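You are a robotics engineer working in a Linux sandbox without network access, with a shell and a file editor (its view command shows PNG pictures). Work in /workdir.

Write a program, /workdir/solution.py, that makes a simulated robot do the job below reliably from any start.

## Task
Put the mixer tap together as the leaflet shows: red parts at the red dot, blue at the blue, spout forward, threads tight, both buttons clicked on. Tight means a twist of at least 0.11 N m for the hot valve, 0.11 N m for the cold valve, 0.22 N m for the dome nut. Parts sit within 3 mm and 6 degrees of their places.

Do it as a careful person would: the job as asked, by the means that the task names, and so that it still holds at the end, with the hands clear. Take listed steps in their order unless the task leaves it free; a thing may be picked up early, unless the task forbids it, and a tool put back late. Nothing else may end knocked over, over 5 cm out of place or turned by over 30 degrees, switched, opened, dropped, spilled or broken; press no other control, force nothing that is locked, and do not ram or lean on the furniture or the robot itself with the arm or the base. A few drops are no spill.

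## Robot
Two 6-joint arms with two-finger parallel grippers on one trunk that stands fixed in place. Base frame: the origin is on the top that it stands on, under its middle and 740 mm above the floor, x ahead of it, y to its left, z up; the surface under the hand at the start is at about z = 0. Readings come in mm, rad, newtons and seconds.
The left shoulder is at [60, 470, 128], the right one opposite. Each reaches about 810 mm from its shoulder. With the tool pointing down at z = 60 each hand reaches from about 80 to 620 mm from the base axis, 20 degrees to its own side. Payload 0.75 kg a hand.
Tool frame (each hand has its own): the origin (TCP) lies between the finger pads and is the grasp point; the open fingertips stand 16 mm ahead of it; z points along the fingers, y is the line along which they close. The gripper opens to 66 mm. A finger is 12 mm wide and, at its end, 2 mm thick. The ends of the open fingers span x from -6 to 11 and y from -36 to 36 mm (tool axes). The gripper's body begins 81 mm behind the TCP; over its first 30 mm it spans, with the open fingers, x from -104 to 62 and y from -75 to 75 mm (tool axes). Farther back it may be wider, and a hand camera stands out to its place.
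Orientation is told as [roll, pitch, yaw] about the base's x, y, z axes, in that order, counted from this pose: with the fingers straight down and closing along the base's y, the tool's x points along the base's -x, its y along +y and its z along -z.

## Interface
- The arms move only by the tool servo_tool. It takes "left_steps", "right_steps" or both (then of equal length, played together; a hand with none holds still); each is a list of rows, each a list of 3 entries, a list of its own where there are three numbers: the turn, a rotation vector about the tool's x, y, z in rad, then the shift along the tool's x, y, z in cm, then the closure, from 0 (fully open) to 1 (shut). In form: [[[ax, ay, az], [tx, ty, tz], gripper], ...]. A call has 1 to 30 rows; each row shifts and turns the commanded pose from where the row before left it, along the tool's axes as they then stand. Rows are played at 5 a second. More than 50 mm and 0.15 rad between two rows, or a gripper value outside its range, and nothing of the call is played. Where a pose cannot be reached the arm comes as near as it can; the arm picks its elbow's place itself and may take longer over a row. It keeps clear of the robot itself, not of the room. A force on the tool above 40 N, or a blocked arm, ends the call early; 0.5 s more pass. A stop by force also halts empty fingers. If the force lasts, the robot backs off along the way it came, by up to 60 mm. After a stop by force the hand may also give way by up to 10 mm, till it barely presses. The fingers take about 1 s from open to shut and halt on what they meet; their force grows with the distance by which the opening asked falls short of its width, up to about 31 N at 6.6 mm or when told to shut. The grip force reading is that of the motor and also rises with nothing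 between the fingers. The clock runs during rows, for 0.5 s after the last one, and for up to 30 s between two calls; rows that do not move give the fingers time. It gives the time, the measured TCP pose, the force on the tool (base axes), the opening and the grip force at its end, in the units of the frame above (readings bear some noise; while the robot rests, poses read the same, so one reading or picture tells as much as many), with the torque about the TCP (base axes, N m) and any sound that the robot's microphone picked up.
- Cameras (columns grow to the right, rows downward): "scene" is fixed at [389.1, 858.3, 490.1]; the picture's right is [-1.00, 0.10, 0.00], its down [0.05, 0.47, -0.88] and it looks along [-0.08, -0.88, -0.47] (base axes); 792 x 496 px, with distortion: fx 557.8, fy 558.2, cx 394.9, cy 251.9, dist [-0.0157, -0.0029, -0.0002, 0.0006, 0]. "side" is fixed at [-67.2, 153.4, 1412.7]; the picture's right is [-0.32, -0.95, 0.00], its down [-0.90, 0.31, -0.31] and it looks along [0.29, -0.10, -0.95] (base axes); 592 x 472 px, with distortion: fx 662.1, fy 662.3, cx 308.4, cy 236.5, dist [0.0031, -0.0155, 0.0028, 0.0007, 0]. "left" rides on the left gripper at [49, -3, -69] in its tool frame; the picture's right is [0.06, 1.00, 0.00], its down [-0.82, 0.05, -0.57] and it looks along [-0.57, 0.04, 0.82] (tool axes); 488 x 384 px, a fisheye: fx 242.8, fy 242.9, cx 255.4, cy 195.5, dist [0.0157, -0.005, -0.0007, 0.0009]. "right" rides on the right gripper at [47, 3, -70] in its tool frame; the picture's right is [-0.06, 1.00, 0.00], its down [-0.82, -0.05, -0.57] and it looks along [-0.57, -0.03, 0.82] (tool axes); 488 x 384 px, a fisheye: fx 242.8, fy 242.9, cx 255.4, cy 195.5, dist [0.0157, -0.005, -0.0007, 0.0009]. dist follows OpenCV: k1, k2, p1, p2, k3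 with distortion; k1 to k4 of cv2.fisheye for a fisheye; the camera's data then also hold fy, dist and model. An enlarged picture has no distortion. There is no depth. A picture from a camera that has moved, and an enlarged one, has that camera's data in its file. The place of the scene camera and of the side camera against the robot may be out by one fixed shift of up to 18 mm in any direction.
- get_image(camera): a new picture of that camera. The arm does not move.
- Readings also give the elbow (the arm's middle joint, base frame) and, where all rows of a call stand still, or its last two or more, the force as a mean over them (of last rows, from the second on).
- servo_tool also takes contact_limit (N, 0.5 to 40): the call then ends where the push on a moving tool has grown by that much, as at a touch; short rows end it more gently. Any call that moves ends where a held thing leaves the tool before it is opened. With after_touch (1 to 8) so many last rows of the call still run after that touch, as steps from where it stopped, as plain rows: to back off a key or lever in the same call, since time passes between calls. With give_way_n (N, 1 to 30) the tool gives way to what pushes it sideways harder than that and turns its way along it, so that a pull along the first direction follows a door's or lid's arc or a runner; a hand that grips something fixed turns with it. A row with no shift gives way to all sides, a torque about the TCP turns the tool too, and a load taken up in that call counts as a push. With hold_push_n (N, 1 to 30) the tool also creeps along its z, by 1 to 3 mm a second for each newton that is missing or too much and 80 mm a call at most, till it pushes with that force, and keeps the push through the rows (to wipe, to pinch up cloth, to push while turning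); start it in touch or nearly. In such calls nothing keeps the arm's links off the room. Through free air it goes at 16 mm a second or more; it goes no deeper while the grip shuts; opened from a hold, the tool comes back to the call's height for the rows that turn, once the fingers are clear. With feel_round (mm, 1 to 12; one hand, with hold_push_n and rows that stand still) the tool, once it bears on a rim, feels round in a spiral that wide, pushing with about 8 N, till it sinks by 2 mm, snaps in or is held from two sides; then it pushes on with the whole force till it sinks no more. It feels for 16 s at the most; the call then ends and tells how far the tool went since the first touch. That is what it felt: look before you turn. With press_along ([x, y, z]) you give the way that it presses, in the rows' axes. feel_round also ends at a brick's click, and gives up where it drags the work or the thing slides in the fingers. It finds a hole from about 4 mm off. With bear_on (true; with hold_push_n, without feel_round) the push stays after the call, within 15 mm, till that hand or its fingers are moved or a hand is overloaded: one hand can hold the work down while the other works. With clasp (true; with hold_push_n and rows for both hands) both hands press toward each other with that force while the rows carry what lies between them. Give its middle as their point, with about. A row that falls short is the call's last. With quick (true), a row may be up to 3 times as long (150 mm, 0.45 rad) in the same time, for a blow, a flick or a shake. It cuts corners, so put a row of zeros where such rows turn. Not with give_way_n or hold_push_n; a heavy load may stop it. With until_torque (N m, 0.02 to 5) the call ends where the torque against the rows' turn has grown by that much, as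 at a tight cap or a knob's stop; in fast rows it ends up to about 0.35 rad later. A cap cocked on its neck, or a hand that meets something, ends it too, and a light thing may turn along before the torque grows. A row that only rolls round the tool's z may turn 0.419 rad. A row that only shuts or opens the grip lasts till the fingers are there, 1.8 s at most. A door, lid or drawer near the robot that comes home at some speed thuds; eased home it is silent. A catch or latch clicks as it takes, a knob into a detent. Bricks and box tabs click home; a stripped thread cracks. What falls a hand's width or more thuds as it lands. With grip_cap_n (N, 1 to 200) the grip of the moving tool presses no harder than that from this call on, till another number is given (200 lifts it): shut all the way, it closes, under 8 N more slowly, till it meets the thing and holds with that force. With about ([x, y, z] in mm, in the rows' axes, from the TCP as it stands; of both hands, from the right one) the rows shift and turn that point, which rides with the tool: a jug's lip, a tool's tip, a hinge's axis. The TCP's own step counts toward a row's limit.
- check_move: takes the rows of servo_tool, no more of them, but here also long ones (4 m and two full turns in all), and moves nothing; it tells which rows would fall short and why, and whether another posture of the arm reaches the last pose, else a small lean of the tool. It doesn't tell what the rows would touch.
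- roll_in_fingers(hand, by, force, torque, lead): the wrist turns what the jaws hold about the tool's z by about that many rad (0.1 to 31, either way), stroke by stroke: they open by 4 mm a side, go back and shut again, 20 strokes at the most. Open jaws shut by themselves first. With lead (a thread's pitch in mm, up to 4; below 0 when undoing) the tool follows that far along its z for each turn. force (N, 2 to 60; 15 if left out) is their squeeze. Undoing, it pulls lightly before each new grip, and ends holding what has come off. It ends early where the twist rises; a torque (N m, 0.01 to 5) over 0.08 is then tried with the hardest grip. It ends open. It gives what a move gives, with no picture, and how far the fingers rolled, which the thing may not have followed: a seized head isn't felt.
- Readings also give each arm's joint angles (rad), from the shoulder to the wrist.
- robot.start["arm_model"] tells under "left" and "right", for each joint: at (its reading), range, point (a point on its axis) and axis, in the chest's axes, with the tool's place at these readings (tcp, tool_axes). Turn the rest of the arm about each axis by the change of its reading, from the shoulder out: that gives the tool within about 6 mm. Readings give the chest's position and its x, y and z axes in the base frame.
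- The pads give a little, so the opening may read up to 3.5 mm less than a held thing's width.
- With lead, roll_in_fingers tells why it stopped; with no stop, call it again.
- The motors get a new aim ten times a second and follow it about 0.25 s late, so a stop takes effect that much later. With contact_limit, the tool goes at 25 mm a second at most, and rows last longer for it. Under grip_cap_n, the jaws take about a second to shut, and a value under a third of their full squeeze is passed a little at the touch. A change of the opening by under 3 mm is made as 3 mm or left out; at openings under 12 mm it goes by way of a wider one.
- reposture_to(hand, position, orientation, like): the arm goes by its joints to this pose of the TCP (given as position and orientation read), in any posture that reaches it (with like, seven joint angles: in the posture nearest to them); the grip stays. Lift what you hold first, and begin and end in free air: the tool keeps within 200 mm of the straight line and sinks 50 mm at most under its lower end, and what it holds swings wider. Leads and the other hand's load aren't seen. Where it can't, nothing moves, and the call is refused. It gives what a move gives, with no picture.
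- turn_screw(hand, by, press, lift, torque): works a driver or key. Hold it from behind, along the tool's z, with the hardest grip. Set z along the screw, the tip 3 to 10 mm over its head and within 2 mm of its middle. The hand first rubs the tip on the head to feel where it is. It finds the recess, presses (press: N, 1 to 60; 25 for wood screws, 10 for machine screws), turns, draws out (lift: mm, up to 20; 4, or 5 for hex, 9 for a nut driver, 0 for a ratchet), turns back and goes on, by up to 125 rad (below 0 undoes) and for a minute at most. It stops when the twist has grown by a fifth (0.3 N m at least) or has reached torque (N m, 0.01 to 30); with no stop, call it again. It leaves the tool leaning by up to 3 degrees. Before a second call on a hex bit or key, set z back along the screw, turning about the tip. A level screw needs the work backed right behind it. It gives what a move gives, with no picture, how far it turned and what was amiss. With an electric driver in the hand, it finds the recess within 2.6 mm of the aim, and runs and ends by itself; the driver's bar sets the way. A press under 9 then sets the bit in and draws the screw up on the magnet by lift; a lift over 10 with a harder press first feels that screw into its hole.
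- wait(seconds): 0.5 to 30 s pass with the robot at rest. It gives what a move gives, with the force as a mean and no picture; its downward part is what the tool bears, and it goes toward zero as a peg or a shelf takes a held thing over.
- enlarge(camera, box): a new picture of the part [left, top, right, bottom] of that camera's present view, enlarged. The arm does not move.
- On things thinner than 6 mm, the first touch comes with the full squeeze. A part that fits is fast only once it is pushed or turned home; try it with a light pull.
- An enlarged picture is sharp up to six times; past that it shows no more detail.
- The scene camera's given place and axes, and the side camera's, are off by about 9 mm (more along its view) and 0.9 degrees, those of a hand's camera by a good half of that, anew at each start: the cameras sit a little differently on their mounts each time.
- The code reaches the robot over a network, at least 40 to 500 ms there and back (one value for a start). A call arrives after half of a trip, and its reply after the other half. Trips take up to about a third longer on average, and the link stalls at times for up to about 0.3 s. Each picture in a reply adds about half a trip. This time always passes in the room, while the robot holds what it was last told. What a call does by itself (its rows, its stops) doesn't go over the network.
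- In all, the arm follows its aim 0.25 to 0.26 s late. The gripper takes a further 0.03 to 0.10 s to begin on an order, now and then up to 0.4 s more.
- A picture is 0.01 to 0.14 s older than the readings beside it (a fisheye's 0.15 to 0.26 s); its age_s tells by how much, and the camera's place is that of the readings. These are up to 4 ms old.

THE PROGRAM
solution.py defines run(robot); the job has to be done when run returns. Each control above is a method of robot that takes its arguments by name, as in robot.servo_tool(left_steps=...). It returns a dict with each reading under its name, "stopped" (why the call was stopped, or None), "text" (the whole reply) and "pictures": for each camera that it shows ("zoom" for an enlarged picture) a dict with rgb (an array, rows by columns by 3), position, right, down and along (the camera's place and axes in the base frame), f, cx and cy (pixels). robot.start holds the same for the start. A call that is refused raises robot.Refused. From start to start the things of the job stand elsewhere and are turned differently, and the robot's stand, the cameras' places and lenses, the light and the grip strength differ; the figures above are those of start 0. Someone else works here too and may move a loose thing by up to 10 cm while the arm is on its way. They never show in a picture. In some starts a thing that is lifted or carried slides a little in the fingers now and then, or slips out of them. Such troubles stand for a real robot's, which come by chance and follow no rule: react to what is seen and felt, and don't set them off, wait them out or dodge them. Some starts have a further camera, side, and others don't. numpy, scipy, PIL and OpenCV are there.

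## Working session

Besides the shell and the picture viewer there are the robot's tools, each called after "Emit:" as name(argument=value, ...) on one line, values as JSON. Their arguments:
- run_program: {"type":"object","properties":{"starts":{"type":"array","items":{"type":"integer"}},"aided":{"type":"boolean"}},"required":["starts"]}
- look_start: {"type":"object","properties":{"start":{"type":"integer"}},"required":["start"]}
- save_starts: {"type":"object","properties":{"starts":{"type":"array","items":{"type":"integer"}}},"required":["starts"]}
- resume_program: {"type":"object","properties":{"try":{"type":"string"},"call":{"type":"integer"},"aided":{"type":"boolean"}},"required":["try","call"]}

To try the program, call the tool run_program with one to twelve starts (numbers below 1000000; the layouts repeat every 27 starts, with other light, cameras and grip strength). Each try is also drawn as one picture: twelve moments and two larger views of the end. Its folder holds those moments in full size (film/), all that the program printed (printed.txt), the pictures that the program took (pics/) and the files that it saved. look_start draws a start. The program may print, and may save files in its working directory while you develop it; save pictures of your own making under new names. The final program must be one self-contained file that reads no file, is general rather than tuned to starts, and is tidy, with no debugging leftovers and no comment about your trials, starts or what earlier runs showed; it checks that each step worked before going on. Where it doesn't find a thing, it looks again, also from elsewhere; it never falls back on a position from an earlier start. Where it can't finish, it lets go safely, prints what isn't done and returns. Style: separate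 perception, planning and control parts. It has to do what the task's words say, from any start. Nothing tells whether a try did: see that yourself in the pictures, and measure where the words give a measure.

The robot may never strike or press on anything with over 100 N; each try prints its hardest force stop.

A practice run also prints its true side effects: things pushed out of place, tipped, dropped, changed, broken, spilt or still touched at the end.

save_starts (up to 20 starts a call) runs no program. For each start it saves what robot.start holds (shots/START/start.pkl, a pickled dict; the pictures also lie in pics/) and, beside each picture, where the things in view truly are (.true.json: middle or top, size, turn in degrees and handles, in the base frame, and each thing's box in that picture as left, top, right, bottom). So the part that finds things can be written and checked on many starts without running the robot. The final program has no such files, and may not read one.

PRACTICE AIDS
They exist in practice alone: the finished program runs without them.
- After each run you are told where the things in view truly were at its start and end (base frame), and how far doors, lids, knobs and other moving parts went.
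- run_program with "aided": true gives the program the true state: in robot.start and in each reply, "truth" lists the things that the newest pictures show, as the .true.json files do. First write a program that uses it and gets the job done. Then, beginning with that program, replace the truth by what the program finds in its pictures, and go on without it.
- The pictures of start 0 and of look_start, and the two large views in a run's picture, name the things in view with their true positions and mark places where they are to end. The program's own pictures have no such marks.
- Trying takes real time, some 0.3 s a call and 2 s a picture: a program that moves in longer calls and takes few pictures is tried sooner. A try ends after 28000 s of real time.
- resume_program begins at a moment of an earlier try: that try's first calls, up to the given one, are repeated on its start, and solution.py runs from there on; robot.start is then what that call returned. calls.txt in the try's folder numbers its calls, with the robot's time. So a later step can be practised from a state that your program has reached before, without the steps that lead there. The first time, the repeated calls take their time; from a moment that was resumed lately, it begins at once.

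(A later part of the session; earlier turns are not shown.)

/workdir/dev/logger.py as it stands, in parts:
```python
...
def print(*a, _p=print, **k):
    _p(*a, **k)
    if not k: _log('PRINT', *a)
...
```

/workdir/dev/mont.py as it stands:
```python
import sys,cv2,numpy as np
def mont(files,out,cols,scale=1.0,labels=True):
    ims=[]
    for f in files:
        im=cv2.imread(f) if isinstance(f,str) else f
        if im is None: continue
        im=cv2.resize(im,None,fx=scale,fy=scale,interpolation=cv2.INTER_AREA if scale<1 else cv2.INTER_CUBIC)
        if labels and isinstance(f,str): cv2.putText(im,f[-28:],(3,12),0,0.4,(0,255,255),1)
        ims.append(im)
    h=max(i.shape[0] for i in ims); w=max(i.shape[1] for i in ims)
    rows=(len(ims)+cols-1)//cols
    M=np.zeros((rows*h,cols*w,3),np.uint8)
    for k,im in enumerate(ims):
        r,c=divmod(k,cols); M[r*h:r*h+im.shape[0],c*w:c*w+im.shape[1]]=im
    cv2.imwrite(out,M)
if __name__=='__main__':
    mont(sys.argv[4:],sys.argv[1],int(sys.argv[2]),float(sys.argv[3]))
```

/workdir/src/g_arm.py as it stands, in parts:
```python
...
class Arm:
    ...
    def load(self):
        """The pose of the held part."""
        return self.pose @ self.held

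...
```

```bash
cd /workdir; cat src/c_models.py src/d_find.py
```

```text
# ======================================================================================
# Perception: what the things look like (mm; a part's origin is the middle of its foot)
# ======================================================================================

PORT_X, PORT_Z, COLLAR_Z, POST_Z, DOT_Y, DOT_Z = 90.0, 81.4, 74.4, 135.0, -43.0, 37.5
BOARD_Z, BOARD_HALF = 8.0, np.array([160.0, 120.0])
LEAFLET_WIDTH = 420.0
TIP = 16.0  # the fingertips' lead over the TCP
FULL_OPENING = 66.0


def body_shape():
    """The red dot lies at -x, the blue one at +x, both on the front side, -y."""
    shape = Shape(2.5)
    shape.hull(box_corners((-139.5, 139.5), (-59.5, 59.5), (0, 35.3)))
    shape.hull(box_corners((-114, 114), (-24, 24), (30, 59)))
    for side in (-1, 1):
        shape.line((-130, side * 59.8, 35.6), (130, side * 59.8, 35.6), (0, side, 1), 0.7, 60)
        shape.line((side * 139.8, -52, 35.6), (side * 139.8, 52, 35.6), (side, 0, 1), 0.7, 24)
        shape.circle(10.95, DOT_Z, shift(side * PORT_X, DOT_Y), weight=1.5)
        port = shift(side * PORT_X)
        shape.lathe([(18.95, 61), (18.95, PORT_Z)], port, [1], bore=10.1).mouth(11.85, PORT_Z, 10.4, 1.6, port)
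    shape.lathe([(21, 61), (21, COLLAR_Z)], rims=[1])
    shape.lathe([(13.3, COLLAR_Z), (13.3, POST_Z - 1), (12, POST_Z)], rims=[1, 2], bore=8.1).mouth(9.45, POST_Z, 8.4, 1.1)
    for z in (85.5, 108.4):
        shape.circle(13.6, z, outward=(1, 0))
    return shape


def finger_corners(opening, side):
    gap = opening / 2
    corners = [(-3, 0, TIP), (7.1, 0, TIP), (-3, 1.5, TIP), (7.1, 1.5, TIP), (16.1, 22, -30), (-20, 22, -30),
               (-29, 7.4, -55), (26, 7.4, -52), (-29, 27, -55), (26, 27, -52), (-20, 27, -81), (20, 27, -81),
               (-20, 8, -81), (20, 8, -81)]
    return np.array([(x, side * (gap + y), z) for x, y, z in corners])


def fingers_shape(opening):
    """The two fingers in the tool's frame, with the edges that the hand's camera sees against the room."""
    shape = Shape()
    for side in (-1, 1):
        corners = finger_corners(opening, side)
        shape.line(corners[3], corners[4], (1, side, 0), 1, 30)
        shape.line(corners[0], corners[6], (-1, -side, 0), 1, 40)
        shape.line(corners[0] + EX, corners[1] - EX, EZ, 1.5, 8)
    return shape


def fingers_screen(opening):
    shape = Shape()
    for side in (-1, 1):
        corners = finger_corners(opening, side)
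        grown = corners + 0.5 * np.sign(corners - corners[:4].mean(0))
        shape.hull(grown[:7]).hull(np.vstack([grown[4:], [(12, side * (opening / 2 + 3), -12)]]))
    return shape


def hand_shape(opening):
    """All of the hand that could touch something."""
    shape = Shape()
    for side in (-1, 1):
        corners = finger_corners(opening, side)
        shape.hull(corners[:8]).hull(corners[4:])
    shape.hull(box_corners((-22, 22), (-78, 78), (-112, -81)))
    shape.hull(box_corners((20, 63), (-20, 20), (-112, -73)))
    shape.hull(box_corners((-120, -20), (-24, 24), (-145, -91)))
    return shape.hull(box_corners((-35, 35), (-35, 35), (-230, -112)))


def board_shape(side):
    """The mat on the robot's left (side 1) or right, with its cups and pegs; x runs away from the robot."""
    shape = Shape(6.0).hull(box_corners((-160, 160), (-120, 120), (0, BOARD_Z - 0.3)))
    for sign in (-1, 1):
        shape.line((-148, sign * 120, BOARD_Z), (148, sign * 120, BOARD_Z), (0, sign, 1))
        shape.line((sign * 160, -108, BOARD_Z), (sign * 160, 108, BOARD_Z), (sign, 0, 1))
    for x, y, radius, top in FIXTURES[side]:
        shape.include(Shape(3.0).lathe([(radius, BOARD_Z), (radius, top)], rims=[1]), shift(x, y))
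    return shape


def leaflet_shape(depth=140.0):
    """The sheet leans back along x from the middle of its lower edge."""
    half, top = LEAFLET_WIDTH / 2, np.array([depth, 0, 262.0])
    shape = Shape(6.0).hull(np.vstack([box_corners((0.5, 195), (-half, half), (0,)), top + half * EY, top - half * EY]))
    for side in (-1, 1):
        shape.line((0, side * half, 0), top + side * half * EY, (-1, side, 1))
    return shape.line((0, -half, 0), (0, half, 0), (-1, 0, 1))


def capped(profile, hollow, groove=None, hole=None):
    """A turned part with a hollow of this radius in its foot."""
    shape = Shape(1.0).lathe(profile).circle(hollow, 0, outward=(0, -1), weight=1.5)
    if groove:
        shape.circle(np.interp(groove, *np.transpose(profile)[::-1]), groove, outward=(1, 0), weight=0.6)
    if hole:
        shape.circle(hole, profile[-1][1], weight=1.5)
    return shape


def ring_shape():
    shape = Shape(1.0).lathe([(20, 0), (20, 4.5)], bore=13.7).mouth(15.05, 4.5, 14.0, 0.75)
    return shape.circle(14.0, 0.75, outward=(-2, -0.5)).circle(15.05, 0, outward=(0, -1))


def valve_shape():
    shape = Shape(1.0).lathe([(8.3, 0), (9.7, 1.2), (9.7, 11), (9.7, 19.8)], rims=[0, 1, 2])
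    shape.prism([level(np.pi / 6 + k * np.pi / 3)[:2] * 12.7 for k in range(6)], 19.8, 31.8)
    return shape.lathe([(7.9, 31.8), (7.9, 37.8)]).lathe([(3.95, 37.8), (3.95, 73), (3, 74)], rims=[0, 2])


def check_valve_shape():
    shape = Shape(1.0).lathe([(6.8, 0), (8, 1.2), (8, 45.9), (7, 47)], weight=0.7)
    for z in (6.0, 8.3, 36.5, 38.9):
        shape.circle(8.15, z, outward=(1, 0))
    return shape


def handle_shape():
    shape = capped([(11, 0), (11, 19), (10, 20)], 4.5, hole=4.5)
    arm = [(4.7, 10.5), (3.4, 19), (5.45, 22.8), (5.45, 27), (2, 29.5)]
    for k in range(4):
        shape.lathe(arm, along(level(k * np.pi / 2), (0, 0, 12)), rims=())
    return shape


def spout_shape():
    """The sleeve stands on the origin and the spout points along x."""
    shape = Shape(1.5).lathe([(20, 0), (20, 38)], bore=13.9).mouth(14.7, 38, 14.2, 0.5).circle(16, 0, outward=(0, -1))
    bends = [(20, 0, 17.3), (58, 0, 17.3), (116, 0, 77), (147, 0, 77)]
    for a, b in zip(bends, bends[1:]):
        shape.rod(a, b, 8.4)
    return shape.rod((150, 0, 74), (150, 0, 56), 8.4).lathe([(10.5, 35), (10.5, 56)], shift(150))


class Kind:
    """A sort of part. It looks the same after a turn of 360 / folds degrees; no folds means that it is round.

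    stances: the ways in which it can lie, each a turn and the number of headings to try it in.
    sure: the share of its outline that has to show. paint: the share of it that has to show its colour.
    marks: the points of it that catch the eye."""

    def __init__(self, name, shape, stances, sure, folds=0, paint=0.0, marks=None):
        self.name, self.shape, self.sure, self.folds, self.paint = name, shape, sure, folds, paint
        self.cloud = shape.cloud(4.0)
        self.centre = (self.cloud.min(0) + self.cloud.max(0)) / 2 * [folds == 1, 0, 1]
        self.size = np.linalg.norm(self.cloud - self.centre, axis=1).max()
        self.marks = np.array(marks or [self.centre], float)
        self.rests = [self.resting(about_z(2 * np.pi * k / count) @ rot(vector))
                      for vector, count in stances for k in range(count)]

    def like(self, pose, other):
        """Of the poses that put the part in the same place as this one, the one that is turned most like the other."""
        spin = heading((inverse(pose) @ other)[:3, 0])
        return pose @ turn(EZ * (spin - wrap(spin, 2 * np.pi / self.folds) if self.folds else spin))

    def resting(self, rotation):
        """The pose with this turn, its middle over the origin and its lowest point at height zero."""
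        return frame(rotation, np.r_[-(rotation @ self.centre)[:2], -(self.cloud @ rotation[2]).min()])


UPRIGHT, LEANING, LYING, UPTURNED = (0, 0, 0), (0, 0.33, 0), (0, np.pi / 2, 0), (0, np.pi, 0)
CAP_STANCES = [(UPRIGHT, 1), (LEANING, 8), (LYING, 16), (UPTURNED, 1)]
FIXTURES = {1: [(20, -60, 14.5, 20), (-43, 40, 12.5, 20), (105, 36, 17, 16)],
            -1: [(20, 60, 14.5, 20), (35, -80, 13, 20), (-115, -80, 9, 42), (105, -36, 17, 16)]}
BODY = body_shape()
LEAFLET = leaflet_shape()
BOARDS = {side: board_shape(side) for side in FIXTURES}
VALVE = Kind("valve", valve_shape(), [(UPRIGHT, 5), (LYING, 24)], 0.55, 6, 0.08, [(0, 0, 18), (0, 0, 55)])
CHECK_VALVE = Kind("check valve", check_valve_shape(), [(UPRIGHT, 1), (LYING, 24)], 0.55, paint=0.3)
RING = Kind("ring", ring_shape(), [(UPRIGHT, 1), (LEANING, 8)], 0.68)
SPOUT = Kind("spout", spout_shape(), [(UPRIGHT, 32), ((0, 0.26, 0), 32), ((1.5, 0, 0), 32), ((-1.5, 0, 0), 32)], 0.45, 1,
             marks=[(0, 0, 19), (75, 0, 35), (140, 0, 65)])
NUT = Kind("nut", capped([(20.05, 0), (20.05, 29), (15, 34)], 14.5, 26.3), CAP_STANCES, 0.62)
SHROUD = Kind("shroud", capped([(19, 0), (18.05, 24), (15, 27)], 15, 19.4, 4.6), CAP_STANCES, 0.62)
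HANDLE = Kind("handle", handle_shape(), [(UPRIGHT, 7), (UPTURNED, 7)], 0.45, 4)
BUTTON = Kind("button", capped([(9, 0), (9, 10.9), (7, 12.9)], 4.5, 6.0), CAP_STANCES + [((0, 0.65, 0), 8)], 0.62,
              paint=0.45)
# ======================================================================================
# Perception: finding things in a picture
# ======================================================================================

COLOURS = {"red": (0, 0.25), "green": (1, 0.08), "blue": (2, 0.135)}  # channel, and its least lead over the others


def colour_mask(picture, colour):
    channel, lead = COLOURS[colour]
    rgb = cv2.GaussianBlur(picture.rgb.astype(np.float32), (0, 0), 0.8)
    return rgb[..., channel] - np.delete(rgb, channel, 2).max(2) > lead * (rgb.sum(2) + DARK)


def colour_share(picture, colour, points):
    """The share of these points that show the colour."""
    pixels = picture.pixels(points)
    pixels = pixels[picture.contains(pixels)].round().astype(int)
    return float(colour_mask(picture, colour)[pixels[:, 1], pixels[:, 0]].mean()) if len(pixels) else 0.0


def blobs(mask, least):
    """The pixels of each patch in a mask, the largest first."""
    count, labels, stats, _ = cv2.connectedComponentsWithStats(mask.astype(np.uint8))
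    order = [k for k in np.argsort(-stats[:, cv2.CC_STAT_AREA]) if k and stats[k, cv2.CC_STAT_AREA] >= least]
    return [np.argwhere(labels == k)[:, ::-1].astype(float) for k in order[:12]]


def shortlist(picture, guesses, reach, count, shrink, screens=()):
    """Swings each guess, a shape and a pose, about the camera by up to reach pixels till it meets most edges.

    Gives the best ones as (index of the guess, pose)."""
    maps, reach, eye = picture.directions(shrink), int(reach / shrink) + 1, shift(*picture.pose[:3, 3])
    found = []
    for index, (shape, pose) in enumerate(guesses):
        contour = Contour(picture, shape, pose, screens, 300)
        if len(contour.points) < 10:
            continue
        scores = slide(maps, (contour.pixels + 0.5) / shrink - 0.5, contour.normals, contour.weights, reach)
        middle = contour.pixels.mean(0)
        found += [(value, index, middle, (place - reach) * shrink) for value, place in peaks(scores, 2, 2)]
    best = []
    for _, index, middle, offset in sorted(found, key=lambda entry: -entry[0])[:count]:
        before, after = picture.rays([middle, middle + offset])
        best.append((index, eye @ turn(np.cross(before, after)) @ inverse(eye) @ guesses[index][1]))
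    return best


def best_fit(picture, shape, poses, prior, reach, count=3, sigmas=(4, 2, 1), screens=(), shrink=2):
    """The best fit of a shape near any of these poses."""
    starts = [pose for _, pose in shortlist(picture, [(shape, pose) for pose in poses], reach, count, shrink, screens)]
    fits = [fit_shape([picture], shape, pose, prior, sigmas, screens) for pose in (poses[0], *starts)]
    return max(fits, key=lambda fit: fit.merit)


def spun(pose, count, centre=(0, 0, 0)):
    """The pose turned in equal steps about the upright line through a point."""
    return [shift(*centre) @ turn(EZ * 2 * np.pi * k / count) @ inverse(shift(*centre)) @ pose for k in range(count)]


def find_body(picture, shape=BODY):
    """Looks for the tap body round each red or blue spot that could be one of its dots."""
    poses = []
    for colour, x in (("red", -PORT_X), ("blue", PORT_X)):
        for pixels in blobs(colour_mask(picture, colour), 12):
            spot = picture.on_plane(pixels, DOT_Z)
            if norm(spot.std(0)) < 18 and norm(spot.mean(0)) < 900:
                poses += spun(shift(*(spot.mean(0) - [x, DOT_Y, DOT_Z])), 36, spot.mean(0))
    starts = shortlist(picture, [(shape, pose) for pose in poses], 6, 8, 2)
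    fits = [fit_shape([picture], shape, pose, firmness(40, 10), (6, 4, 2, 1)) for _, pose in starts]
    return max(fits, key=lambda fit: fit.merit, default=Fit(np.eye(4)))


def painted(picture, kind, colour, pose):
    """Whether a part at this pose shows the colour that it should have."""
    points = apply(pose, kind.cloud * [0.7, 0.7, 0.9] + kind.centre * 0.1)
    points = points[~picture.screen.hides(points, picture.pose[:3, 3])]
    return colour is None or colour_share(picture, colour, points) > kind.paint


def fit_part(picture, kind, starts, prior, screens=()):
    """The best fit from these starts, tried again from close by in case it has caught on a highlight or a shadow."""
    centre, axes = apply(starts[0], kind.centre), picture.pose[:3, :3]
    sigmas = np.maximum(np.array([2, 1, 0.5, 0.3]) * picture.scale(centre), 1)
    fit, anchor = max(((fit_shape([picture], kind.shape, pose, prior, sigmas, screens), pose) for pose in starts),
                      key=lambda pair: pair[0].merit)
    for step in np.vstack([np.eye(6), -np.eye(6)]) * [1.5, 1.5, 3, 0.15, 0.15, 0.05]:
        centre = apply(fit.pose, kind.centre)
        pose = frame(rot(axes @ step[3:]), centre + axes @ step[:3]) @ shift(*-centre) @ fit.pose
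        fit = max(fit, fit_shape([picture], kind.shape, pose, prior, sigmas[1:], screens, anchor), key=lambda f: f.merit)
    return fit


def find_part(picture, kind, colour, point, reach, settle, screens=()):
    """The best fit of such a part lying within reach mm of the point; settle lets a pose down on the ground."""
    scale, eye = picture.scale(point), picture.pose[:3, 3]

    def behind(pose, mark, aim):
        for _ in range(2):
            here = apply(pose, mark)
            pose = settle(kind, moved(pose, eye + (aim - eye) * (here[2] - eye[2]) / (aim[2] - eye[2]) - here))
        return pose

    if colour and colour_mask(picture, colour).sum() < 40 * scale ** 2:
        return Fit(np.eye(4))
    poses = [behind(rest, mark, point) for rest in kind.rests for mark in kind.marks]
    found = shortlist(picture, [(kind.shape, pose) for pose in poses], reach * scale, 8, max(2, round(scale)), screens)
    starts = [behind(poses[index], kind.centre, apply(swung, kind.centre)) for index, swung in found]
    starts = [pose for pose in starts if painted(picture, kind, colour, pose)]
    return fit_part(picture, kind, starts, firmness((10, 10, 2), (6, 6, 15)), screens) if starts else Fit(np.eye(4))


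def refind_part(picture, kind, poses, prior, reach, screens=()):
    """The best fit of a part within reach mm of any of these poses."""
    scale = picture.scale(apply(poses[0], kind.centre))
    found = shortlist(picture, [(kind.shape, pose) for pose in poses], reach * scale, 5, max(2, round(scale * 0.7)), screens)
    starts = [moved(poses[index], apply(swung, kind.centre) - apply(poses[index], kind.centre)) for index, swung in found]
    return fit_part(picture, kind, [poses[0], *starts], prior, screens)


def fit_tap(whole, close, tap, body, screens=()):
    """The body's pose from a whole picture and an enlarged one, taken from the same place."""
    prior = firmness(3, 0.7)
    fit = fit_shape([whole], tap, body, prior, (4, 2, 1), screens)
    if fit.score < 0.5:
        fit = max(fit, best_fit(whole, tap, [body], firmness((15, 15, 3), (0.7, 0.7, 6)), 30, screens=screens),
                  key=lambda fit: fit.merit)
        body = fit.pose
    return fit_shape([whole, close], tap, fit.pose, prior, (3, 1.5, 1), screens, body)


def fit_fingers(picture, opening, tool):
    """Where the hand's own fingers lie in its picture."""
    screen, picture.screen = picture.screen, None
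    sight = unit(picture.pose[:3, 3] - tool[:3, 3])
    fits = [fit_shape([picture], fingers_shape(opening), moved(tool, far * sight + aside * tool[:3, 1]),
                      firmness(8, 1), (10, 6, 3, 1.5, 1), anchor=tool) for far in (-8, 8) for aside in (-3, 3)]
    picture.screen = screen
    return max(fits, key=lambda fit: fit.score)


def find_board(pictures, side):
    """Looks for this side's mat round the middle of the largest blue-grey patch."""
    patches = []
    for picture in pictures:
        red, green, blue = cv2.split(cv2.GaussianBlur(picture.rgb.astype(np.float32), (0, 0), 1.5))
        mask = (blue - red > 0.03 * (red + green + blue)) & (green > red) & (green > 0.2 * np.median(green))
        for pixels in blobs(mask, 2000):
            points = picture.on_plane(pixels[::7], BOARD_Z)
            if norm(points.mean(0)) < 700 and points[:, 1].mean() * side > 0:
                patches.append((len(pixels), picture, points))
    if not patches:
        return Fit(np.eye(4))
    _, picture, points = max(patches, key=lambda patch: patch[0])
    (x, y), _, angle = cv2.minAreaRect(points[:, :2].astype(np.float32))
    poses = spun(frame(about_z(np.radians(angle)), (x, y, 0)), 4, (x, y, 0))
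    prior = firmness((20, 20, 4), (0.7, 0.7, 10))
    fits = [best_fit(picture, BOARDS[side], [pose], prior, 20, 2, (6, 3, 1.5, 1)) for pose in poses]
    return max(fits, key=lambda fit: fit.merit)


def find_leaflet(pictures):
    """The leaflet leans back from its lower edge: the near side of a white patch that rises across the table."""
    edges = []
    for picture in pictures:
        rgb = cv2.GaussianBlur(picture.rgb.astype(np.float32), (0, 0), 1.0)
        white = (rgb.min(2) > 0.75 * np.percentile(rgb.min(2), 90)) & (np.abs(rgb[..., 0] - rgb[..., 2]) < 0.075 * rgb.sum(2))
        for pixels in blobs(cv2.morphologyEx(white.astype(np.uint8), cv2.MORPH_CLOSE, np.ones((3, 3), np.uint8)), 600):
            points = picture.on_plane(pixels, 0.0)
            near, far = np.percentile(points[:, 0], [2, 90])
            if 420 < near < 660 and far > near + 100:
                edges.append(points[points[:, 0] < near + 12])
    if not edges:
        return Fit(np.eye(4))
    points = np.vstack(edges)
    points = points[np.abs(points[:, 0] - np.median(points[:, 0])) < 25]
    left, right = np.percentile(points[:, 1], [99.5, 0.5])
    poses = [shift(np.median(points[:, 0]) - 5, y) for y in (left - LEAFLET_WIDTH / 2, right + LEAFLET_WIDTH / 2)]
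    fits = [fit_shape(pictures, LEAFLET, pose, firmness((15, 25, 1), (0.2, 0.2, 3)), (10, 6, 3, 2)) for pose in poses]
    return max(fits, key=lambda fit: fit.score)


class Foreground:
    """What a picture from above shows on the wood and the mats beside the things that are known."""

    STEP = 2

    def __init__(self, picture, mats, known):
        self.picture = picture
        tones = picture.tones(0.7)[::self.STEP, ::self.STEP]
        self.pixels = np.indices(tones.shape[:2])[::-1].transpose(1, 2, 0) * self.STEP
        self.points = picture.on_plane(self.pixels, BOARD_Z + 0.5)
        x, y = self.points[..., 0], self.points[..., 1]
        self.open = ((np.linalg.norm((self.pixels - picture.centre) / picture.focal, axis=2) < 0.95)
                     & (x > -20) & (x < 680) & (np.abs(y) < 640))
        for shape, pose in [(picture.screen, np.eye(4)), *known]:
            self.cover(shape, pose)
        inside = np.full(x.shape, -1e3)
        for pose in mats:
            inside = np.maximum(inside, (BOARD_HALF - np.abs(apply(inverse(pose), self.points)[..., :2])).min(2))
        wood, mat = self._unlike(tones, inside < -3, 0.5), self._unlike(tones, inside > 3, 0.0)
        self.strength = np.where(inside < -8, wood, np.where(inside > 8, mat, np.minimum(wood, mat) - 0.4)).clip(0)

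    def _unlike(self, tones, region, darkest):
        """From 0 to 1, how unlike each pixel is to the surface that fills the region."""
        region = region & self.open
        if region.sum() < 50:
            return np.ones(region.shape, np.float32)
        light = tones[..., 0] + DARK
        values = np.dstack([tones[..., 1:] / light[..., None], np.log(light)])
        usual = np.median(values[region], axis=0)
        weights = (region & (np.linalg.norm(values[..., :2] - usual[:2], axis=2) < 0.2)).astype(np.float32)
        local = cv2.GaussianBlur((values - usual) * weights[..., None], (0, 0), 7)
        off = values - usual - local / (cv2.GaussianBlur(weights, (0, 0), 7)[..., None] + 0.02)
        unlike = np.maximum((np.linalg.norm(off[..., :2], axis=2) - 0.14) / 0.14, (off[..., 2] - 0.22) / 0.15)
        return np.maximum(unlike, (darkest - np.exp(off[..., 2])) / 0.12).clip(0, 1)

    def cover(self, shape, pose):
        back = inverse(pose)
        hidden = np.zeros(self.open.shape, np.uint8)
        hidden[self.open] = shape.hides(apply(back, self.points[self.open]), apply(back, self.picture.pose[:3, 3]))
        self.open &= cv2.dilate(hidden, np.ones((5, 5), np.uint8)) == 0

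    def strike(self, point, radius):
        eye = self.picture.pose[:3, 3]
        self.open &= np.linalg.norm(np.cross(unit(self.points - eye), point - eye), axis=2) > radius

    def spots(self):
        """The places that stand out, as (strength, point), the plainest first."""
        salience = cv2.GaussianBlur((self.strength * self.open).astype(np.float32), (0, 0), 2.5)
        return [(value, self.picture.on_plane(place * self.STEP, 20.0))
                for value, place in peaks(salience, 30, 4) if value > 0.13]
```

```bash
cd /workdir; cat dev/logger.py; ls runs | tail -5; sed -n 440,500p runs/025_start2/log.txt | cut -c1-230
```

```text
# ---------------------------------------------------------------- development logging
import os, time, pickle, traceback, copy
np.set_printoptions(precision=1, suppress=True, linewidth=200)
class _Rec:
    def __init__(s, robot):
        s._r, s.start, s.Refused, s.n, s.t, s.t0, s.calls = robot, robot.start, robot.Refused, 0, 0, time.time(), []
    def __getattr__(s, k):
        f = getattr(s._r, k)
        def call(**kw):
            try: r = f(**kw)
            except s.Refused as e:
                _log('REFUSED', k, e); raise
            s.n += 1; s.t = r.get('time_s', s.t)
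            if k == 'servo_tool': s.calls.append((s.n, kw, {a: b for a, b in r.items() if a not in ('pictures', 'truth', 'text')}))
            if r.get('heard'): _log('HEARD', r['heard'])
            if r.get('stopped'): _log('STOPPED', r['stopped'][:100])
            for p in r.get('pictures', {}).values(): p['n'] = s.n
            return r
        return call
_R = None; _F = None; _FITS = []
def _log(*a):
    with open('log.txt', 'a') as f: print(f'[{_R.n} {_R.t:.0f}s]', *a, file=f)
def print(*a, _p=print, **k):
    _p(*a, **k)
    if not k: _log('PRINT', *a)
def _d6(a, b): return difference(a, b) * [1, 1, 1, 57.3, 57.3, 57.3]
def _shot(pic, shape, fit, name, screens=()):
    im = np.ascontiguousarray(pic.rgb[:, :, ::-1]); c = Contour(pic, shape, fit.pose, screens)
    for u in c.pixels: cv2.circle(im, (int(u[0] * 16), int(u[1] * 16)), 9, (0, 255, 0), -1, cv2.LINE_AA, 4)
    cv2.putText(im, f'{pic.n} {name} {fit.score:.2f}', (3, 18), 0, 0.6, (0, 255, 255), 2)
    os.makedirs('fits', exist_ok=True); cv2.imwrite(f'fits/{pic.n:04d}_{name.replace(" ", "_")}.jpg', im, [1, 85])
def _bare(p):
    q = dict(p.__dict__); q['rgb'] = None; q['_tones'] = {}; q['_directions'] = {}; q['screen'] = q['screen'] and q['screen'].__dict__; return q
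def _wrap(owner, name):
    def deco(f):
        old = getattr(owner, name) if owner else globals()[name]
        new = lambda *a, **k: f(old, *a, **k)
        setattr(owner, name, new) if owner else globals().__setitem__(name, new)
    return deco
@_wrap(Picture, '__init__')
def _(old, s, data, *a): old(s, data, *a); s.n = data.get('n', 0)
@_wrap(None, 'refind_part')
def _(old, pic, kind, poses, prior, reach, screens=(), *a, **k):
    f = old(pic, kind, poses, prior, reach, screens, *a, **k); _shot(pic, kind.shape, f, kind.name, screens)
    _FITS.append(('refind', _bare(pic), kind.name, poses, prior, reach, [x.__dict__ for x in screens], f.pose))
    _log('   fit', kind.name, f'{f.score:.2f} {f.support:.0f}', _d6(poses[0], f.pose)); return f
_SEEN = []
@_wrap(None, 'find_part')
def _(old, pic, kind, colour, point, *a):
    f = old(pic, kind, colour, point, *a); _SEEN.append((f, kind, pic, colour, point)); return f
@_wrap(Lookout, 'inspect')
def _(old, s, point, *a):
    _SEEN.clear(); p = old(s, point, *a); _SEEN.sort(key=lambda x: -x[0].merit)
    _log('inspect', point, '->', p and (p.name, p.pose[:3, 3], round(tilt_of(p.pose) * 57)), [f'{x[1].name} {x[0].score:.2f} {x[0].support:.0f}' for x in _SEEN[:3]])
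    x = next((x for x in _SEEN if p and x[1] is p.kind), _SEEN and _SEEN[0])
    if x: _shot(x[2], x[1].shape, x[0], ('' if p else 'NO ') + x[1].name); _FITS.append(('find', _bare(x[2]), x[1].name, x[3], x[4], x[0].pose))
    return p
@_wrap(None, 'fit_tap')
def _(old, whole, close, tap, body, screens=()):
    f = old(whole, close, tap, body, screens); _shot(close, tap, f, 'tap', screens)
    _FITS.append(('tap', _bare(whole), _bare(close), tap.__dict__, body, [x.__dict__ for x in screens], f.pose))
    _log('   tap', f'{f.score:.2f} {f.support:.0f}', _d6(body, f.pose), 'at', f.pose[:3, 3]); return f
def _state(a):
    s = f"{a.hand[0]} w{a.opening} F{a.reply[a.hand + '_force']}"
    if a.part:
        L = _F.scene.lie(a.part, a.load); s += f' lie {L[:3, 3]} tilt {tilt_of(L) * 57:.1f} yaw {heading(L[:3, 0]) * 57:.0f}'
    return s
for _n in ('in_hand',):
    @_wrap(Lookout, _n)
    def _(old, s, arm, *a): old(s, arm, *a); _log('  in hand', _state(arm))
@_wrap(Lookout, 'on_tap')
def _(old, s, arm, p):
    old(s, arm, p); L = None if p.pose is None else s.scene.lie(p, p.pose)
    _log('  on tap', p.name, L is not None and f'{L[:3, 3]} tilt {tilt_of(L) * 57:.1f} yaw {heading(L[:3, 0]) * 57:.0f}')
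@_wrap(Lookout, 'spout_heading')
def _(old, s, p): r = old(s, p); _log('  spout heading', round(r * 57.3, 1)); return r
@_wrap(Arm, 'push')
def _(old, a, force, *x, **k):
    r = old(a, force, *x, **k)
    if norm(force): _log('  push', norm(force), _state(a))
    return r
@_wrap(Arm, 'trim')
def _(old, a, point, goal, *x): old(a, point, goal, *x); _log('  trim', (goal - apply(a.pose, point))[:2], _state(a))
@_wrap(Arm, 'grip')
def _(old, a, w): old(a, w); _log('  grip', round(w), _state(a))
@_wrap(Arm, 'roll')
def _(old, a, angle, *x, **k):
    r = old(a, angle, *x, **k)
    if k or abs(angle) < 0.1: _log(f"  roll {angle:.2f} wrist {a.wrist:.2f} twist {a.twist:.2f} T {-np.dot(a.reply[a.hand + '_ft_torque'], a.pose[:3, 2]):.2f} z {a.pose[2, 3]:.1f} w {a.opening}")
    return r
@_wrap(Fitter, 'close_on')
def _(old, s, arm, tool, grip): old(s, arm, tool, grip); _log('  closed off by', _d6(tool, arm.pose))
@_wrap(Fitter, 'pick')
def _(old, s, arm, p, g):
    _log(' pick', p.name, arm.hand, 'at', p.pose[:3, 3], 'tilt', round(tilt_of(p.pose) * 57), 'hold', g.hold, 'lean', round(g.lean * 57.3), 'open', g.opening); old(s, arm, p, g)
for _n in ('draw_in', 'install', 'set_down', 'screw', 'aim_spout', 'recover', 'offer'):
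    @_wrap(Fitter, _n)
    def _(old, s, *a, n=_n):
        _log('=====' if n == 'install' else '==', n, *[getattr(x, 'name', '') for x in a], f'real {time.time() - _R.t0:.0f}'); return old(s, *a)
@_wrap(Lookout, 'locate')
def _(old, s, p): _log('== locate', p.name, p.last); return old(s, p)
def run(robot):
    global _R, _F
    _R = _Rec(robot); _F = Fitter(_R)
    try:
        #HOOK
        _F.run()
    except Exception: print(traceback.format_exc()[-900:])
    pickle.dump(dict(fits=_FITS, calls=_R.calls, errors=[a.model.errors for a in _F.crew.arms], body=_F.scene.body), open('log.pkl', 'wb'))
    print(f'calls {_R.n} real {time.time() - _R.t0:.0f} s')
024_start15
024_start5
025_start10
025_start19
025_start2
[646 940s]    fit handle 0.72 211 [ 0.8 -0.8  0.5  0.4  0.9  0.2]
[646 940s]   on tap hot handle [-1.1 -0.1  0.5] tilt 1.0 yaw 0
[646 940s] ===== install cold handle real 1117
[646 940s]  pick cold handle right at [ 201.6 -168.4    8.1] tilt 0 hold (14, 6) lean 0 open 40
[649 950s]    fit handle 0.71 228 [-1.1  0.5 -0.2  0.1 -0.2 -0.1]
[651 952s]   trim [-0.6  0.4] r w40.0 F[0.5, 1.6, 1.9]
[653 954s]   grip 0 r w23.4 F[0.3, 1.5, 7.1]
[653 954s]   closed off by [ 1.   0.8 -0.2  0.1 -0.1 -0. ]
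[654 956s] == offer  cold handle real 1131
[657 961s]    tap 0.69 293 [-1.8  3.5 -1.5  0.4  0.9  0.1] at [237.4  33.4   0.4]
[657 961s]    fit handle 0.74 202 [-0.6  0.9  0.5 -0.4 -0.3 -0.2]
[657 961s]   in hand r w23.2 F[-2.6, -8.2, -4.0] lie [ 1.7  3.6 46.3] tilt 1.7 yaw 179
[660 963s]    tap 0.69 291 [-0.1  0.  -0.1  0.  -0.   0.1] at [237.3  33.5   0.4]
[660 963s]    fit handle 0.74 202 [-0.2  0.  -0.2  0.2  0.3  0.2]
[660 963s]   in hand r w23.2 F[1.2, 1.9, 2.2] lie [ 1.7 -1.  33.1] tilt 0.5 yaw -179
[663 966s]   trim [-0.2 -0.2] r w23.2 F[-0.6, -0.3, -0.3] lie [ 0.1 -0.3 30.9] tilt 0.2 yaw -179
[665 967s]    fit handle 0.77 212 [-0.3 -0.  -0.  -0.2 -0.1  0.1]
[665 967s]   in hand r w23.2 F[0.1, 2.3, 3.3] lie [ 0.6 -0.7 18.7] tilt 0.3 yaw -179
[667 970s]   push 4.0 r w23.2 F[0.2, 1.7, 4.9] lie [0.5 0.2 0.8] tilt 0.4 yaw 179
[668 971s]   push 8.0 r w23.2 F[2.1, 7.1, 13.8] lie [0.4 0.2 0.8] tilt 0.4 yaw 179
[669 973s]   push 12.0 r w23.2 F[1.8, 4.7, 17.0] lie [0.5 0.2 0.7] tilt 0.7 yaw 179
[671 975s]   grip 36 r w36.2 F[-0.8, -2.9, -2.2]
[674 977s]    tap 0.67 271 [ 0.3 -0.3  0.5  0.  -0.  -0.1] at [237.6  33.1   0.9]
[674 977s]    fit handle 0.68 208 [-0.4  0.4  0.4 -0.3  0.6 -0. ]
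[674 977s]   on tap cold handle [0.6 0.1 0.4] tilt 0.6 yaw 179
[674 977s] ===== install hot button real 1177
[674 977s]  pick hot button left at [260.5 438.    8. ] tilt 0 hold (7.5, 4) lean 0 open 34
[677 986s]    fit button 0.88 114 [ 0.5 -1.  -1.8 -0.2  0.3 -3.3]
[680 989s]   trim [-0.5  0.1] l w33.4 F[3.0, -0.1, 1.7]
[682 992s]   grip 0 l w16.6 F[0.2, -0.8, 6.7]
[682 992s]   closed off by [-1.6 -0.9 -1.  -0.4 -0.4 -0.2]
[683 993s] == offer  hot button real 1191
[686 1000s]    tap 0.60 690 [ 2.  -1.6  0.6  0.1 -0.4 -0.2] at [239.6  31.6   1.5]
[686 1000s]    fit button 0.68 68 [ 0.7 -1.2 -0.2 -0.2  0.   0. ]
[686 1000s]   in hand l w16.6 F[-5.1, 7.6, -3.0] lie [-15.5  -1.4   7.2] tilt 0.6 yaw -178
[689 1001s]    tap 0.61 635 [ 0.  -0.1  0.  -0.1 -0.   0. ] at [239.7  31.4   1.5]
[689 1001s]    fit button 0.76 69 [-0.3  0.3  0.7  0.7  0.4 -0. ]
[689 1001s]   in hand l w16.6 F[6.8, -9.3, 1.6] lie [-12.2  -0.3  -0.7] tilt 1.8 yaw -179
[692 1004s]   trim [-0.2 -0.3] l w16.6 F[11.6, -15.8, 3.5] lie [ 0.1 -0.4  3.8] tilt 3.8 yaw -179
[694 1006s]    fit button 0.85 82 [ 0.3 -0.8 -0.  -1.7 -1.4  0. ]
[694 1006s]   in hand l w16.6 F[8.5, -8.9, 15.9] lie [-9.8 -0.3  0. ] tilt 0.2 yaw -179
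[695 1007s]   push 4.0 l w16.6 F[3.7, -3.6, 16.1] lie [-12.   -0.3  -1.4] tilt 0.3 yaw -179
[696 1008s]   push 8.0 l w16.6 F[1.1, 1.0, 20.2] lie [-12.   -0.1  -1.5] tilt 0.5 yaw -179
[697 1009s]   push 12.0 l w16.6 F[0.0, 1.9, 21.6] lie [-12.1  -0.1  -1.5] tilt 0.6 yaw -179
[698 1011s]   push 16.0 l w16.6 F[3.3, -4.4, 26.1] lie [-12.4   0.1  -4.4] tilt 1.0 yaw -179
[699 1012s]   push 20.0 l w16.6 F[0.7, -1.5, 28.2] lie [-12.4   0.1  -4.5] tilt 1.1 yaw -179
[700 1013s]   push 24.0 l w16.6 F[1.3, -3.2, 36.1] lie [-12.3   0.1  -4.7] tilt 1.3 yaw -179
[702 1015s]   grip 30 l w29.4 F[-1.6, -0.6, 6.3]
[705 1016s]    tap 0.58 679 [ 0.4 -0.4 -0.1 -0.1 -0.1  0.4] at [240.1  31.1   1.4]
[705 1016s]    fit button 0.45 53 [-1.7  1.2 -0.  -0.9 -1.   0. ]
[705 1016s]   on tap hot button False
[705 1016s] PRINT Trying again: the hot button is not on the tap
[705 1016s] == recover real 1258
[707 1019s]   grip 30 l w29.6 F[2.1, -4.0, 2.1]
[708 1020s] ===== install hot button real 1260
[708 1020s] == locate hot button [307.7  90.3 129.9]
[711 1024s]    tap 0.57 697 [0.  1.8 0.4 0.  0.  0.1] at [240.1  32.9   1.8]
[711 1024s]    fit button 0.34 44 [ 3.  -0.7 14.3 14.4  2.3 -1.8]
[711 1024s]   on tap hot button False
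[736 1090s] inspect [391.5 193.8  20. ] -> None ['button 0.00 0', 'button 0.00 0']
[738 1093s] inspect [539.3 434.4  20. ] -> None ['button 0.00 0', 'button 0.00 0']
```

```bash
cd /workdir; cat src/e_kin.py; cat dev/core.py; cat > tmp/c1.py <<'E'
import pickle, sys, numpy as np
np.set_printoptions(precision=2, suppress=True, linewidth=200)
d=pickle.load(open(sys.argv[1]+'/log.pkl','rb'))
a,b=int(sys.argv[2]),int(sys.argv[3])
for n,kw,r in d['calls']:
    if a<=n<=b:
        h='left' if 'left_steps' in kw else 'right'
        rows=kw[h+'_steps']
        print(n,h,len(rows),'pos',r[h+'_position'],r[h+'_orientation'],'q',r[h+'_joint angles'],'F',r[h+'_force'],r['stopped'] and r['stopped'][:60], [k for k in r if k not in ('stopped',) and 'left' not in k and 'right' not in k and 'chest' not in k and k!='time_s'])
E
python tmp/c1.py runs/025_start2 678 702
```

```text
# ======================================================================================
# Planning: kinematics
# ======================================================================================

JOINTS = [0, 1, 3, 4, 5, 6]  # the readings list a seventh joint that does not move


class Kinematics:
    """One arm as its readings describe it: waist, shoulder, elbow and a ball wrist."""

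    def __init__(self, start, hand):
        model = start["arm_model"][hand]
        points, at = np.array(model["point"], float), np.array(model["at"])
        self.limits = np.array(model["range"])[JOINTS]
        self.shoulder = points[1] + np.round(start["chest position"])
        self.signs = np.where([True, False, False, True, False, True], np.sign(model["axis"][0][2]), 1.0)
        self.upper, self.fore = norm(points[3] - points[1]), norm(points[5] - points[3])
        self.hand = norm(model["tcp"] - points[5])
        self.crook = np.arctan2((points[3] - points[1]) @ level(at[0] * self.signs[0]), points[3, 2] - points[1, 2]) - at[1]

    def chain(self, joints):
        """Elbow, wrist, tool pose and the six joint axes."""
        waist, shoulder, elbow, roll, pitch, twist = joints * self.signs
        plane = about_z(waist)
        elbow_at = self.shoulder + self.upper * plane @ about_y(shoulder + self.crook)[:, 2]
        forearm = plane @ about_y(shoulder + elbow) @ about_z(roll)
        wrist_at = elbow_at + self.fore * forearm[:, 2]
        tool = forearm @ about_y(pitch) @ about_z(twist)
        axes = np.array([EZ, plane[:, 1], plane[:, 1], forearm[:, 2], forearm[:, 1], tool[:, 2]])
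        return elbow_at, wrist_at, frame(tool, wrist_at + self.hand * tool[:, 2]), axes * self.signs[:, None]

    def forward(self, joints):
        return self.chain(joints)[2]

    def jacobian(self, joints):
        elbow, wrist, tool, axes = self.chain(joints)
        pivots = np.array([self.shoulder, self.shoulder, elbow, wrist, wrist, wrist])
        return np.vstack([np.cross(axes, tool[:3, 3] - pivots).T, axes.T])

    def backward(self, pose, near=None):
        """Joint angles with the elbow up, as near to those given as can be; out of reach the arm is stretched."""
        reach = pose[:3, 3] - self.hand * pose[:3, 2] - self.shoulder
        waist, span = heading(reach), norm(reach)
        bend = np.arccos(np.clip((span ** 2 - self.upper ** 2 - self.fore ** 2) / (2 * self.upper * self.fore), -1, 1))
        rise = np.arctan2(np.hypot(reach[0], reach[1]), reach[2])
        rise -= np.arctan2(self.fore * np.sin(bend), self.upper + self.fore * np.cos(bend))
        wrist = (about_z(waist) @ about_y(rise + bend)).T @ pose[:3, :3]
        pitch = np.arctan2(np.hypot(wrist[0, 2], wrist[1, 2]), wrist[2, 2])
        roll, twist = np.arctan2(wrist[1, 2], wrist[0, 2]), np.arctan2(wrist[2, 1], -wrist[2, 0])
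        joints = np.array([waist, rise - self.crook, bend + self.crook, roll, pitch, twist]) * self.signs
        if near is None:
            return joints
        other = joints * [1, 1, 1, 1, -1, 1] + [0, 0, 0, np.pi, 0, np.pi]
        return min((near + wrap(option - near) for option in (joints, other)), key=lambda option: norm(option - near))


def read_pose(reply, hand):
    return frame(Rotation.from_euler("xyz", reply[hand + "_orientation"]).as_matrix() @ TOOL_DOWN,
                 reply[hand + "_position"])


class ArmModel(Kinematics):
    """An arm as it truly is: the errors are six joint offsets, the foot's shift and the camera's mounting."""

    SPREAD = np.array([0.012, 0.012, 0.015, 0.04, 0.04, 0.04, 5, 5, 5, 6, 6, 6, 0.012, 0.012, 0.012])

    def __init__(self, start, hand):
        super().__init__(start, hand)
        self.lens = Picture(start["pictures"][hand])
        self.told_mount = inverse(read_pose(start, hand)) @ self.lens.told
        self.errors = np.zeros(15)

    def tool(self, joints):
        return moved(self.forward(joints + self.errors[:6]), self.errors[6:9])

    def mount(self):
        return nudged(self.told_mount, self.errors[9:])

    def camera(self, joints):
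        return self.tool(joints) @ self.mount()

    def joints_for(self, pose, near=None):
        near = None if near is None else near + self.errors[:6]
        return self.backward(moved(pose, -self.errors[6:9]), near) - self.errors[:6]

    def wrist_for(self, pose):
        """The last joint's angle at this pose, counted the way that tightens a screw."""
        return self.joints_for(pose)[5] * self.signs[5]

    def ease(self, joints):
        """How far (rad) these joints are from their stops, a stretched elbow and a straight wrist."""
        room = np.minimum(joints - self.limits[:, 0], self.limits[:, 1] - joints)
        return min(room.min() - 0.04, joints[2] + self.errors[2] - self.crook - 0.25, joints[4] - 0.3,
                   2.2 - abs(joints[3]))


class Calibration:
    """Fits both arms' errors and the place of the tap body to all that the hands' cameras saw of it."""

    def __init__(self, models, body):
        self.models = models
        self.places = [np.array([body[0, 3], body[1, 3], heading(body[:3, 0])])]  # more, if it is moved meanwhile
        self.sights = []

    @staticmethod
    def body_at(place):
        return frame(about_z(place[2]), (place[0], place[1], 0))

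    @property
    def body(self):
        return self.body_at(self.places[-1])

    def add(self, model, camera, fit, joints=None):
        """Notes a fit of the body or, without joints, one of the hand's own fingers."""
        known = sum(sight[0] is model and sight[1] is not None for sight in self.sights)
        if joints is not None and norm((fit.pose - self.body)[:2, 3]) > (60, 30, 18)[min(known, 2)]:
            self.places.append(np.array([fit.pose[0, 3], fit.pose[1, 3], heading(fit.pose[:3, 0])]))
        axes = np.kron(np.eye(2), camera[:3, :3])
        floor = firmness(0.3, 0.3) if joints is None else firmness(0.7, 0.25)
        spread = np.linalg.inv(axes.T @ fit.information @ axes + firmness(100, 60)) + np.linalg.inv(floor)
        weight = np.linalg.cholesky(np.linalg.inv(spread)).T
        self.sights.append((model, joints, len(self.places) - 1, inverse(camera) @ fit.pose, weight))

    def _residuals(self, values):
        for k, model in enumerate(self.models):
            model.errors = values[15 * k:15 * k + 15]
        self.places = list(values[15 * len(self.models):].reshape(-1, 3))
        rows = [model.errors / model.SPREAD for model in self.models]
        for model, joints, place, seen, weight in self.sights:
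            expected = (inverse(model.mount()) if joints is None
                        else inverse(model.camera(joints)) @ self.body_at(self.places[place]))
            rows.append(weight @ difference(expected, seen))
        return np.concatenate(rows)

    def solve(self):
        values = np.concatenate([model.errors for model in self.models] + self.places)
        fixed = 15 * len(self.models)
        for _ in range(3):
            residuals = self._residuals(values)
            rates = np.column_stack([self._residuals(values + step) - residuals
                                     for step in 1e-5 * np.eye(len(values))]) / 1e-5
            misfits = (residuals[fixed:].reshape(-1, 6) ** 2).mean(1)
            weighted = rates.T * np.r_[np.ones(fixed), np.repeat(1 / (1 + misfits / 4), 6)]
            values = values - np.linalg.solve(weighted @ rates + 1e-6 * np.eye(len(values)), weighted @ residuals)
        return np.sqrt((self._residuals(values)[fixed:].reshape(-1, 6) ** 2).mean(1))
"""development loader: runs the source parts in one namespace"""
import glob,pickle,sys,os
os.environ.setdefault('OPENBLAS_NUM_THREADS','1')
for _f in sorted(glob.glob(os.environ.get('SRC','/workdir/src')+'/*.py')): exec(compile(open(_f).read(),_f,'exec'),globals())
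from mont import mont
np.set_printoptions(precision=2,suppress=True,linewidth=170)
def draw(pic,items,scale=1,im=None,text=None,crop=None):
    if im is None: im=cv2.resize(pic.rgb[:,:,::-1],None,fx=scale,fy=scale,interpolation=cv2.INTER_CUBIC)
    for k,(shape,pose) in enumerate(items):
        c=Contour(pic,shape,pose)
        for u in (c.pixels+0.5)*scale-0.5: cv2.circle(im,(int(round(u[0]*16)),int(round(u[1]*16))),10,[(0,255,0),(255,0,255),(0,255,255),(255,255,0)][k%4],-1,cv2.LINE_AA,4)
    if text: cv2.putText(im,text,(3,15),0,0.5,(0,255,255),1)
    return im
def loadlog(run): return pickle.load(open(f'/workdir/runs/{run}/log.pkl','rb'))
def calibrate_dims(build,dims,groups,free,sigmas=(3,2,1.5,1,1),prior=None,screens=()):
    """groups: list of [pictures, pose]; joint least squares over dims and poses"""
    prior=firmness(30,10) if prior is None else prior
    for sigma in sigmas:
        S=build(dims); P=[build({**dims,k:dims[k]+1e-3}) for k in free]
        H=np.eye(len(free))*0.3; g=np.zeros(len(free)); sc=[]; keep=[]
        for G in groups:
            f=fit_shape(G[0],S,G[1],prior,(sigma,)); G[1]=f.pose; sc.append(f.score)
            A=prior.copy(); B=np.zeros((6,len(free))); a=np.zeros(6)
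            for pic in G[0]:
                c=Contour(pic,S,G[1])
                if len(c.points)<6: continue
                c.search(2.5*sigma+1,0.7); gone,Jp=c.misfit(G[1]); e,w=c.match(gone,sigma); w=w*c.weights/(2*sigma)**2
                eye=inverse(inverse(pic.pose)@G[1])[:3,3]; base=S.outline(eye)[0]
                D=[]
                for p in P:
                    o=p.outline(eye)[0]
                    D.append((((o-base)[c.index]*1e3@G[1][:3,:3].T)*Jp[:,:3]).sum(1) if o.shape==base.shape else np.zeros(len(e)))
                D=np.array(D).T
                A+=(Jp.T*w)@Jp; B+=(Jp.T*w)@D; a+=(Jp.T*w)@e; H+=(D.T*w)@D; g+=(D.T*w)@e
            Ai=np.linalg.inv(A); H-=B.T@Ai@B; g-=B.T@Ai@a; keep.append((Ai,B,a))
        d=np.linalg.solve(H,g)
        for k,x in zip(free,d): dims[k]+=x
        for G,(Ai,B,a) in zip(groups,keep): G[1]=nudged(G[1],Ai@(a-B@d))
    print('score',np.round(sc,2)); print({k:f'{dims[k]:.2f}±{s:.2f}' for k,s in zip(free,np.sqrt(np.diag(np.linalg.inv(H))))})
    return dims
678 left 3 pos [253.3, 433.0, 48.4] [-0.061, 0.025, 0.016] q [0.124, -0.318, 0.0, 2.548, 0.08, 0.93, 0.091] F [0.3, -0.3, 2.7] None []
679 left 1 pos [254.2, 432.7, 47.5] [-0.061, 0.024, 0.024] q [0.124, -0.314, 0.0, 2.548, 0.082, 0.923, 0.099] F [-0.7, 0.1, 2.6] None []
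680 left 1 pos [255.7, 432.2, 47.4] [-0.063, 0.016, 0.024] q [0.126, -0.314, 0.0, 2.55, 0.082, 0.915, 0.099] F [3.0, -0.1, 1.7] None []
681 left 3 pos [254.2, 432.0, 28.4] [-0.058, 0.03, 0.025] q [0.131, -0.251, 0.0, 2.576, 0.084, 0.84, 0.098] F [2.0, 0.3, 3.5] None []
682 left 1 pos [254.0, 432.1, 27.8] [-0.058, 0.031, 0.024] q [0.131, -0.248, 0.0, 2.578, 0.084, 0.836, 0.099] F [0.2, -0.8, 6.7] None []
683 left 5 pos [251.0, 430.3, 63.7] [-0.065, 0.028, 0.012] q [0.134, -0.365, 0.0, 2.524, 0.08, 1.002, 0.103] F [-0.4, -0.2, -4.6] None []
684 left 29 pos [308.3, 84.2, 160.8] [-0.082, 0.04, -0.845] q [0.962, 0.375, 0.0, 1.281, 0.086, 1.517, 0.112] F [-5.1, 7.6, -3.0] None []
687 left 3 pos [305.5, 85.8, 152.0] [-0.073, 0.047, -0.85] q [0.969, 0.375, 0.0, 1.312, 0.079, 1.494, 0.112] F [6.8, -9.3, 1.6] None []
690 left 1 pos [301.9, 90.4, 154.7] [-0.071, 0.066, -0.853] q [0.969, 0.367, 0.0, 1.316, 0.079, 1.517, 0.112] F [7.9, -10.8, 0.4] None []
691 left 1 pos [299.3, 93.3, 156.2] [-0.072, 0.08, -0.853] q [0.969, 0.363, 0.0, 1.316, 0.08, 1.534, 0.112] F [10.0, -12.9, 2.1] None []
692 left 1 pos [297.8, 94.6, 156.8] [-0.073, 0.082, -0.854] q [0.969, 0.358, 0.0, 1.325, 0.082, 1.536, 0.112] F [11.6, -15.8, 3.5] None []
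693 left 3 pos [303.7, 88.3, 152.9] [-0.077, 0.056, -0.849] q [0.965, 0.368, 0.0, 1.318, 0.084, 1.503, 0.112] F [8.5, -8.9, 15.9] None []
695 left 3 pos [305.3, 86.6, 151.6] [-0.08, 0.059, -0.846] q [0.963, 0.38, 0.0, 1.304, 0.087, 1.506, 0.112] F [3.7, -3.6, 16.1] None []
696 left 3 pos [305.2, 86.5, 151.5] [-0.082, 0.061, -0.848] q [0.963, 0.382, 0.0, 1.302, 0.089, 1.51, 0.108] F [1.1, 1.0, 20.2] None []
697 left 3 pos [305.3, 86.4, 151.5] [-0.084, 0.061, -0.848] q [0.963, 0.382, 0.0, 1.3, 0.089, 1.51, 0.108] F [0.0, 1.9, 21.6] None []
698 left 3 pos [305.5, 85.9, 148.7] [-0.084, 0.07, -0.852] q [0.962, 0.393, 0.0, 1.297, 0.091, 1.515, 0.105] F [3.3, -4.4, 26.1] None []
699 left 3 pos [305.5, 85.9, 148.6] [-0.084, 0.072, -0.854] q [0.962, 0.393, 0.0, 1.297, 0.093, 1.515, 0.101] F [0.7, -1.5, 28.2] None []
700 left 3 pos [305.5, 85.9, 148.5] [-0.084, 0.075, -0.856] q [0.962, 0.396, 0.0, 1.292, 0.093, 1.52, 0.099] F [1.3, -3.2, 36.1] None []
701 left 2 pos [305.7, 85.8, 148.7] [-0.087, 0.081, -0.857] q [0.96, 0.401, 0.0, 1.283, 0.096, 1.529, 0.098] F [0.2, 0.3, 6.1] None []
702 left 1 pos [300.7, 83.3, 148.8] [-0.094, 0.084, -0.876] q [0.969, 0.401, 0.0, 1.283, 0.103, 1.532, 0.087] F [-1.6, -0.6, 6.3] None []
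```

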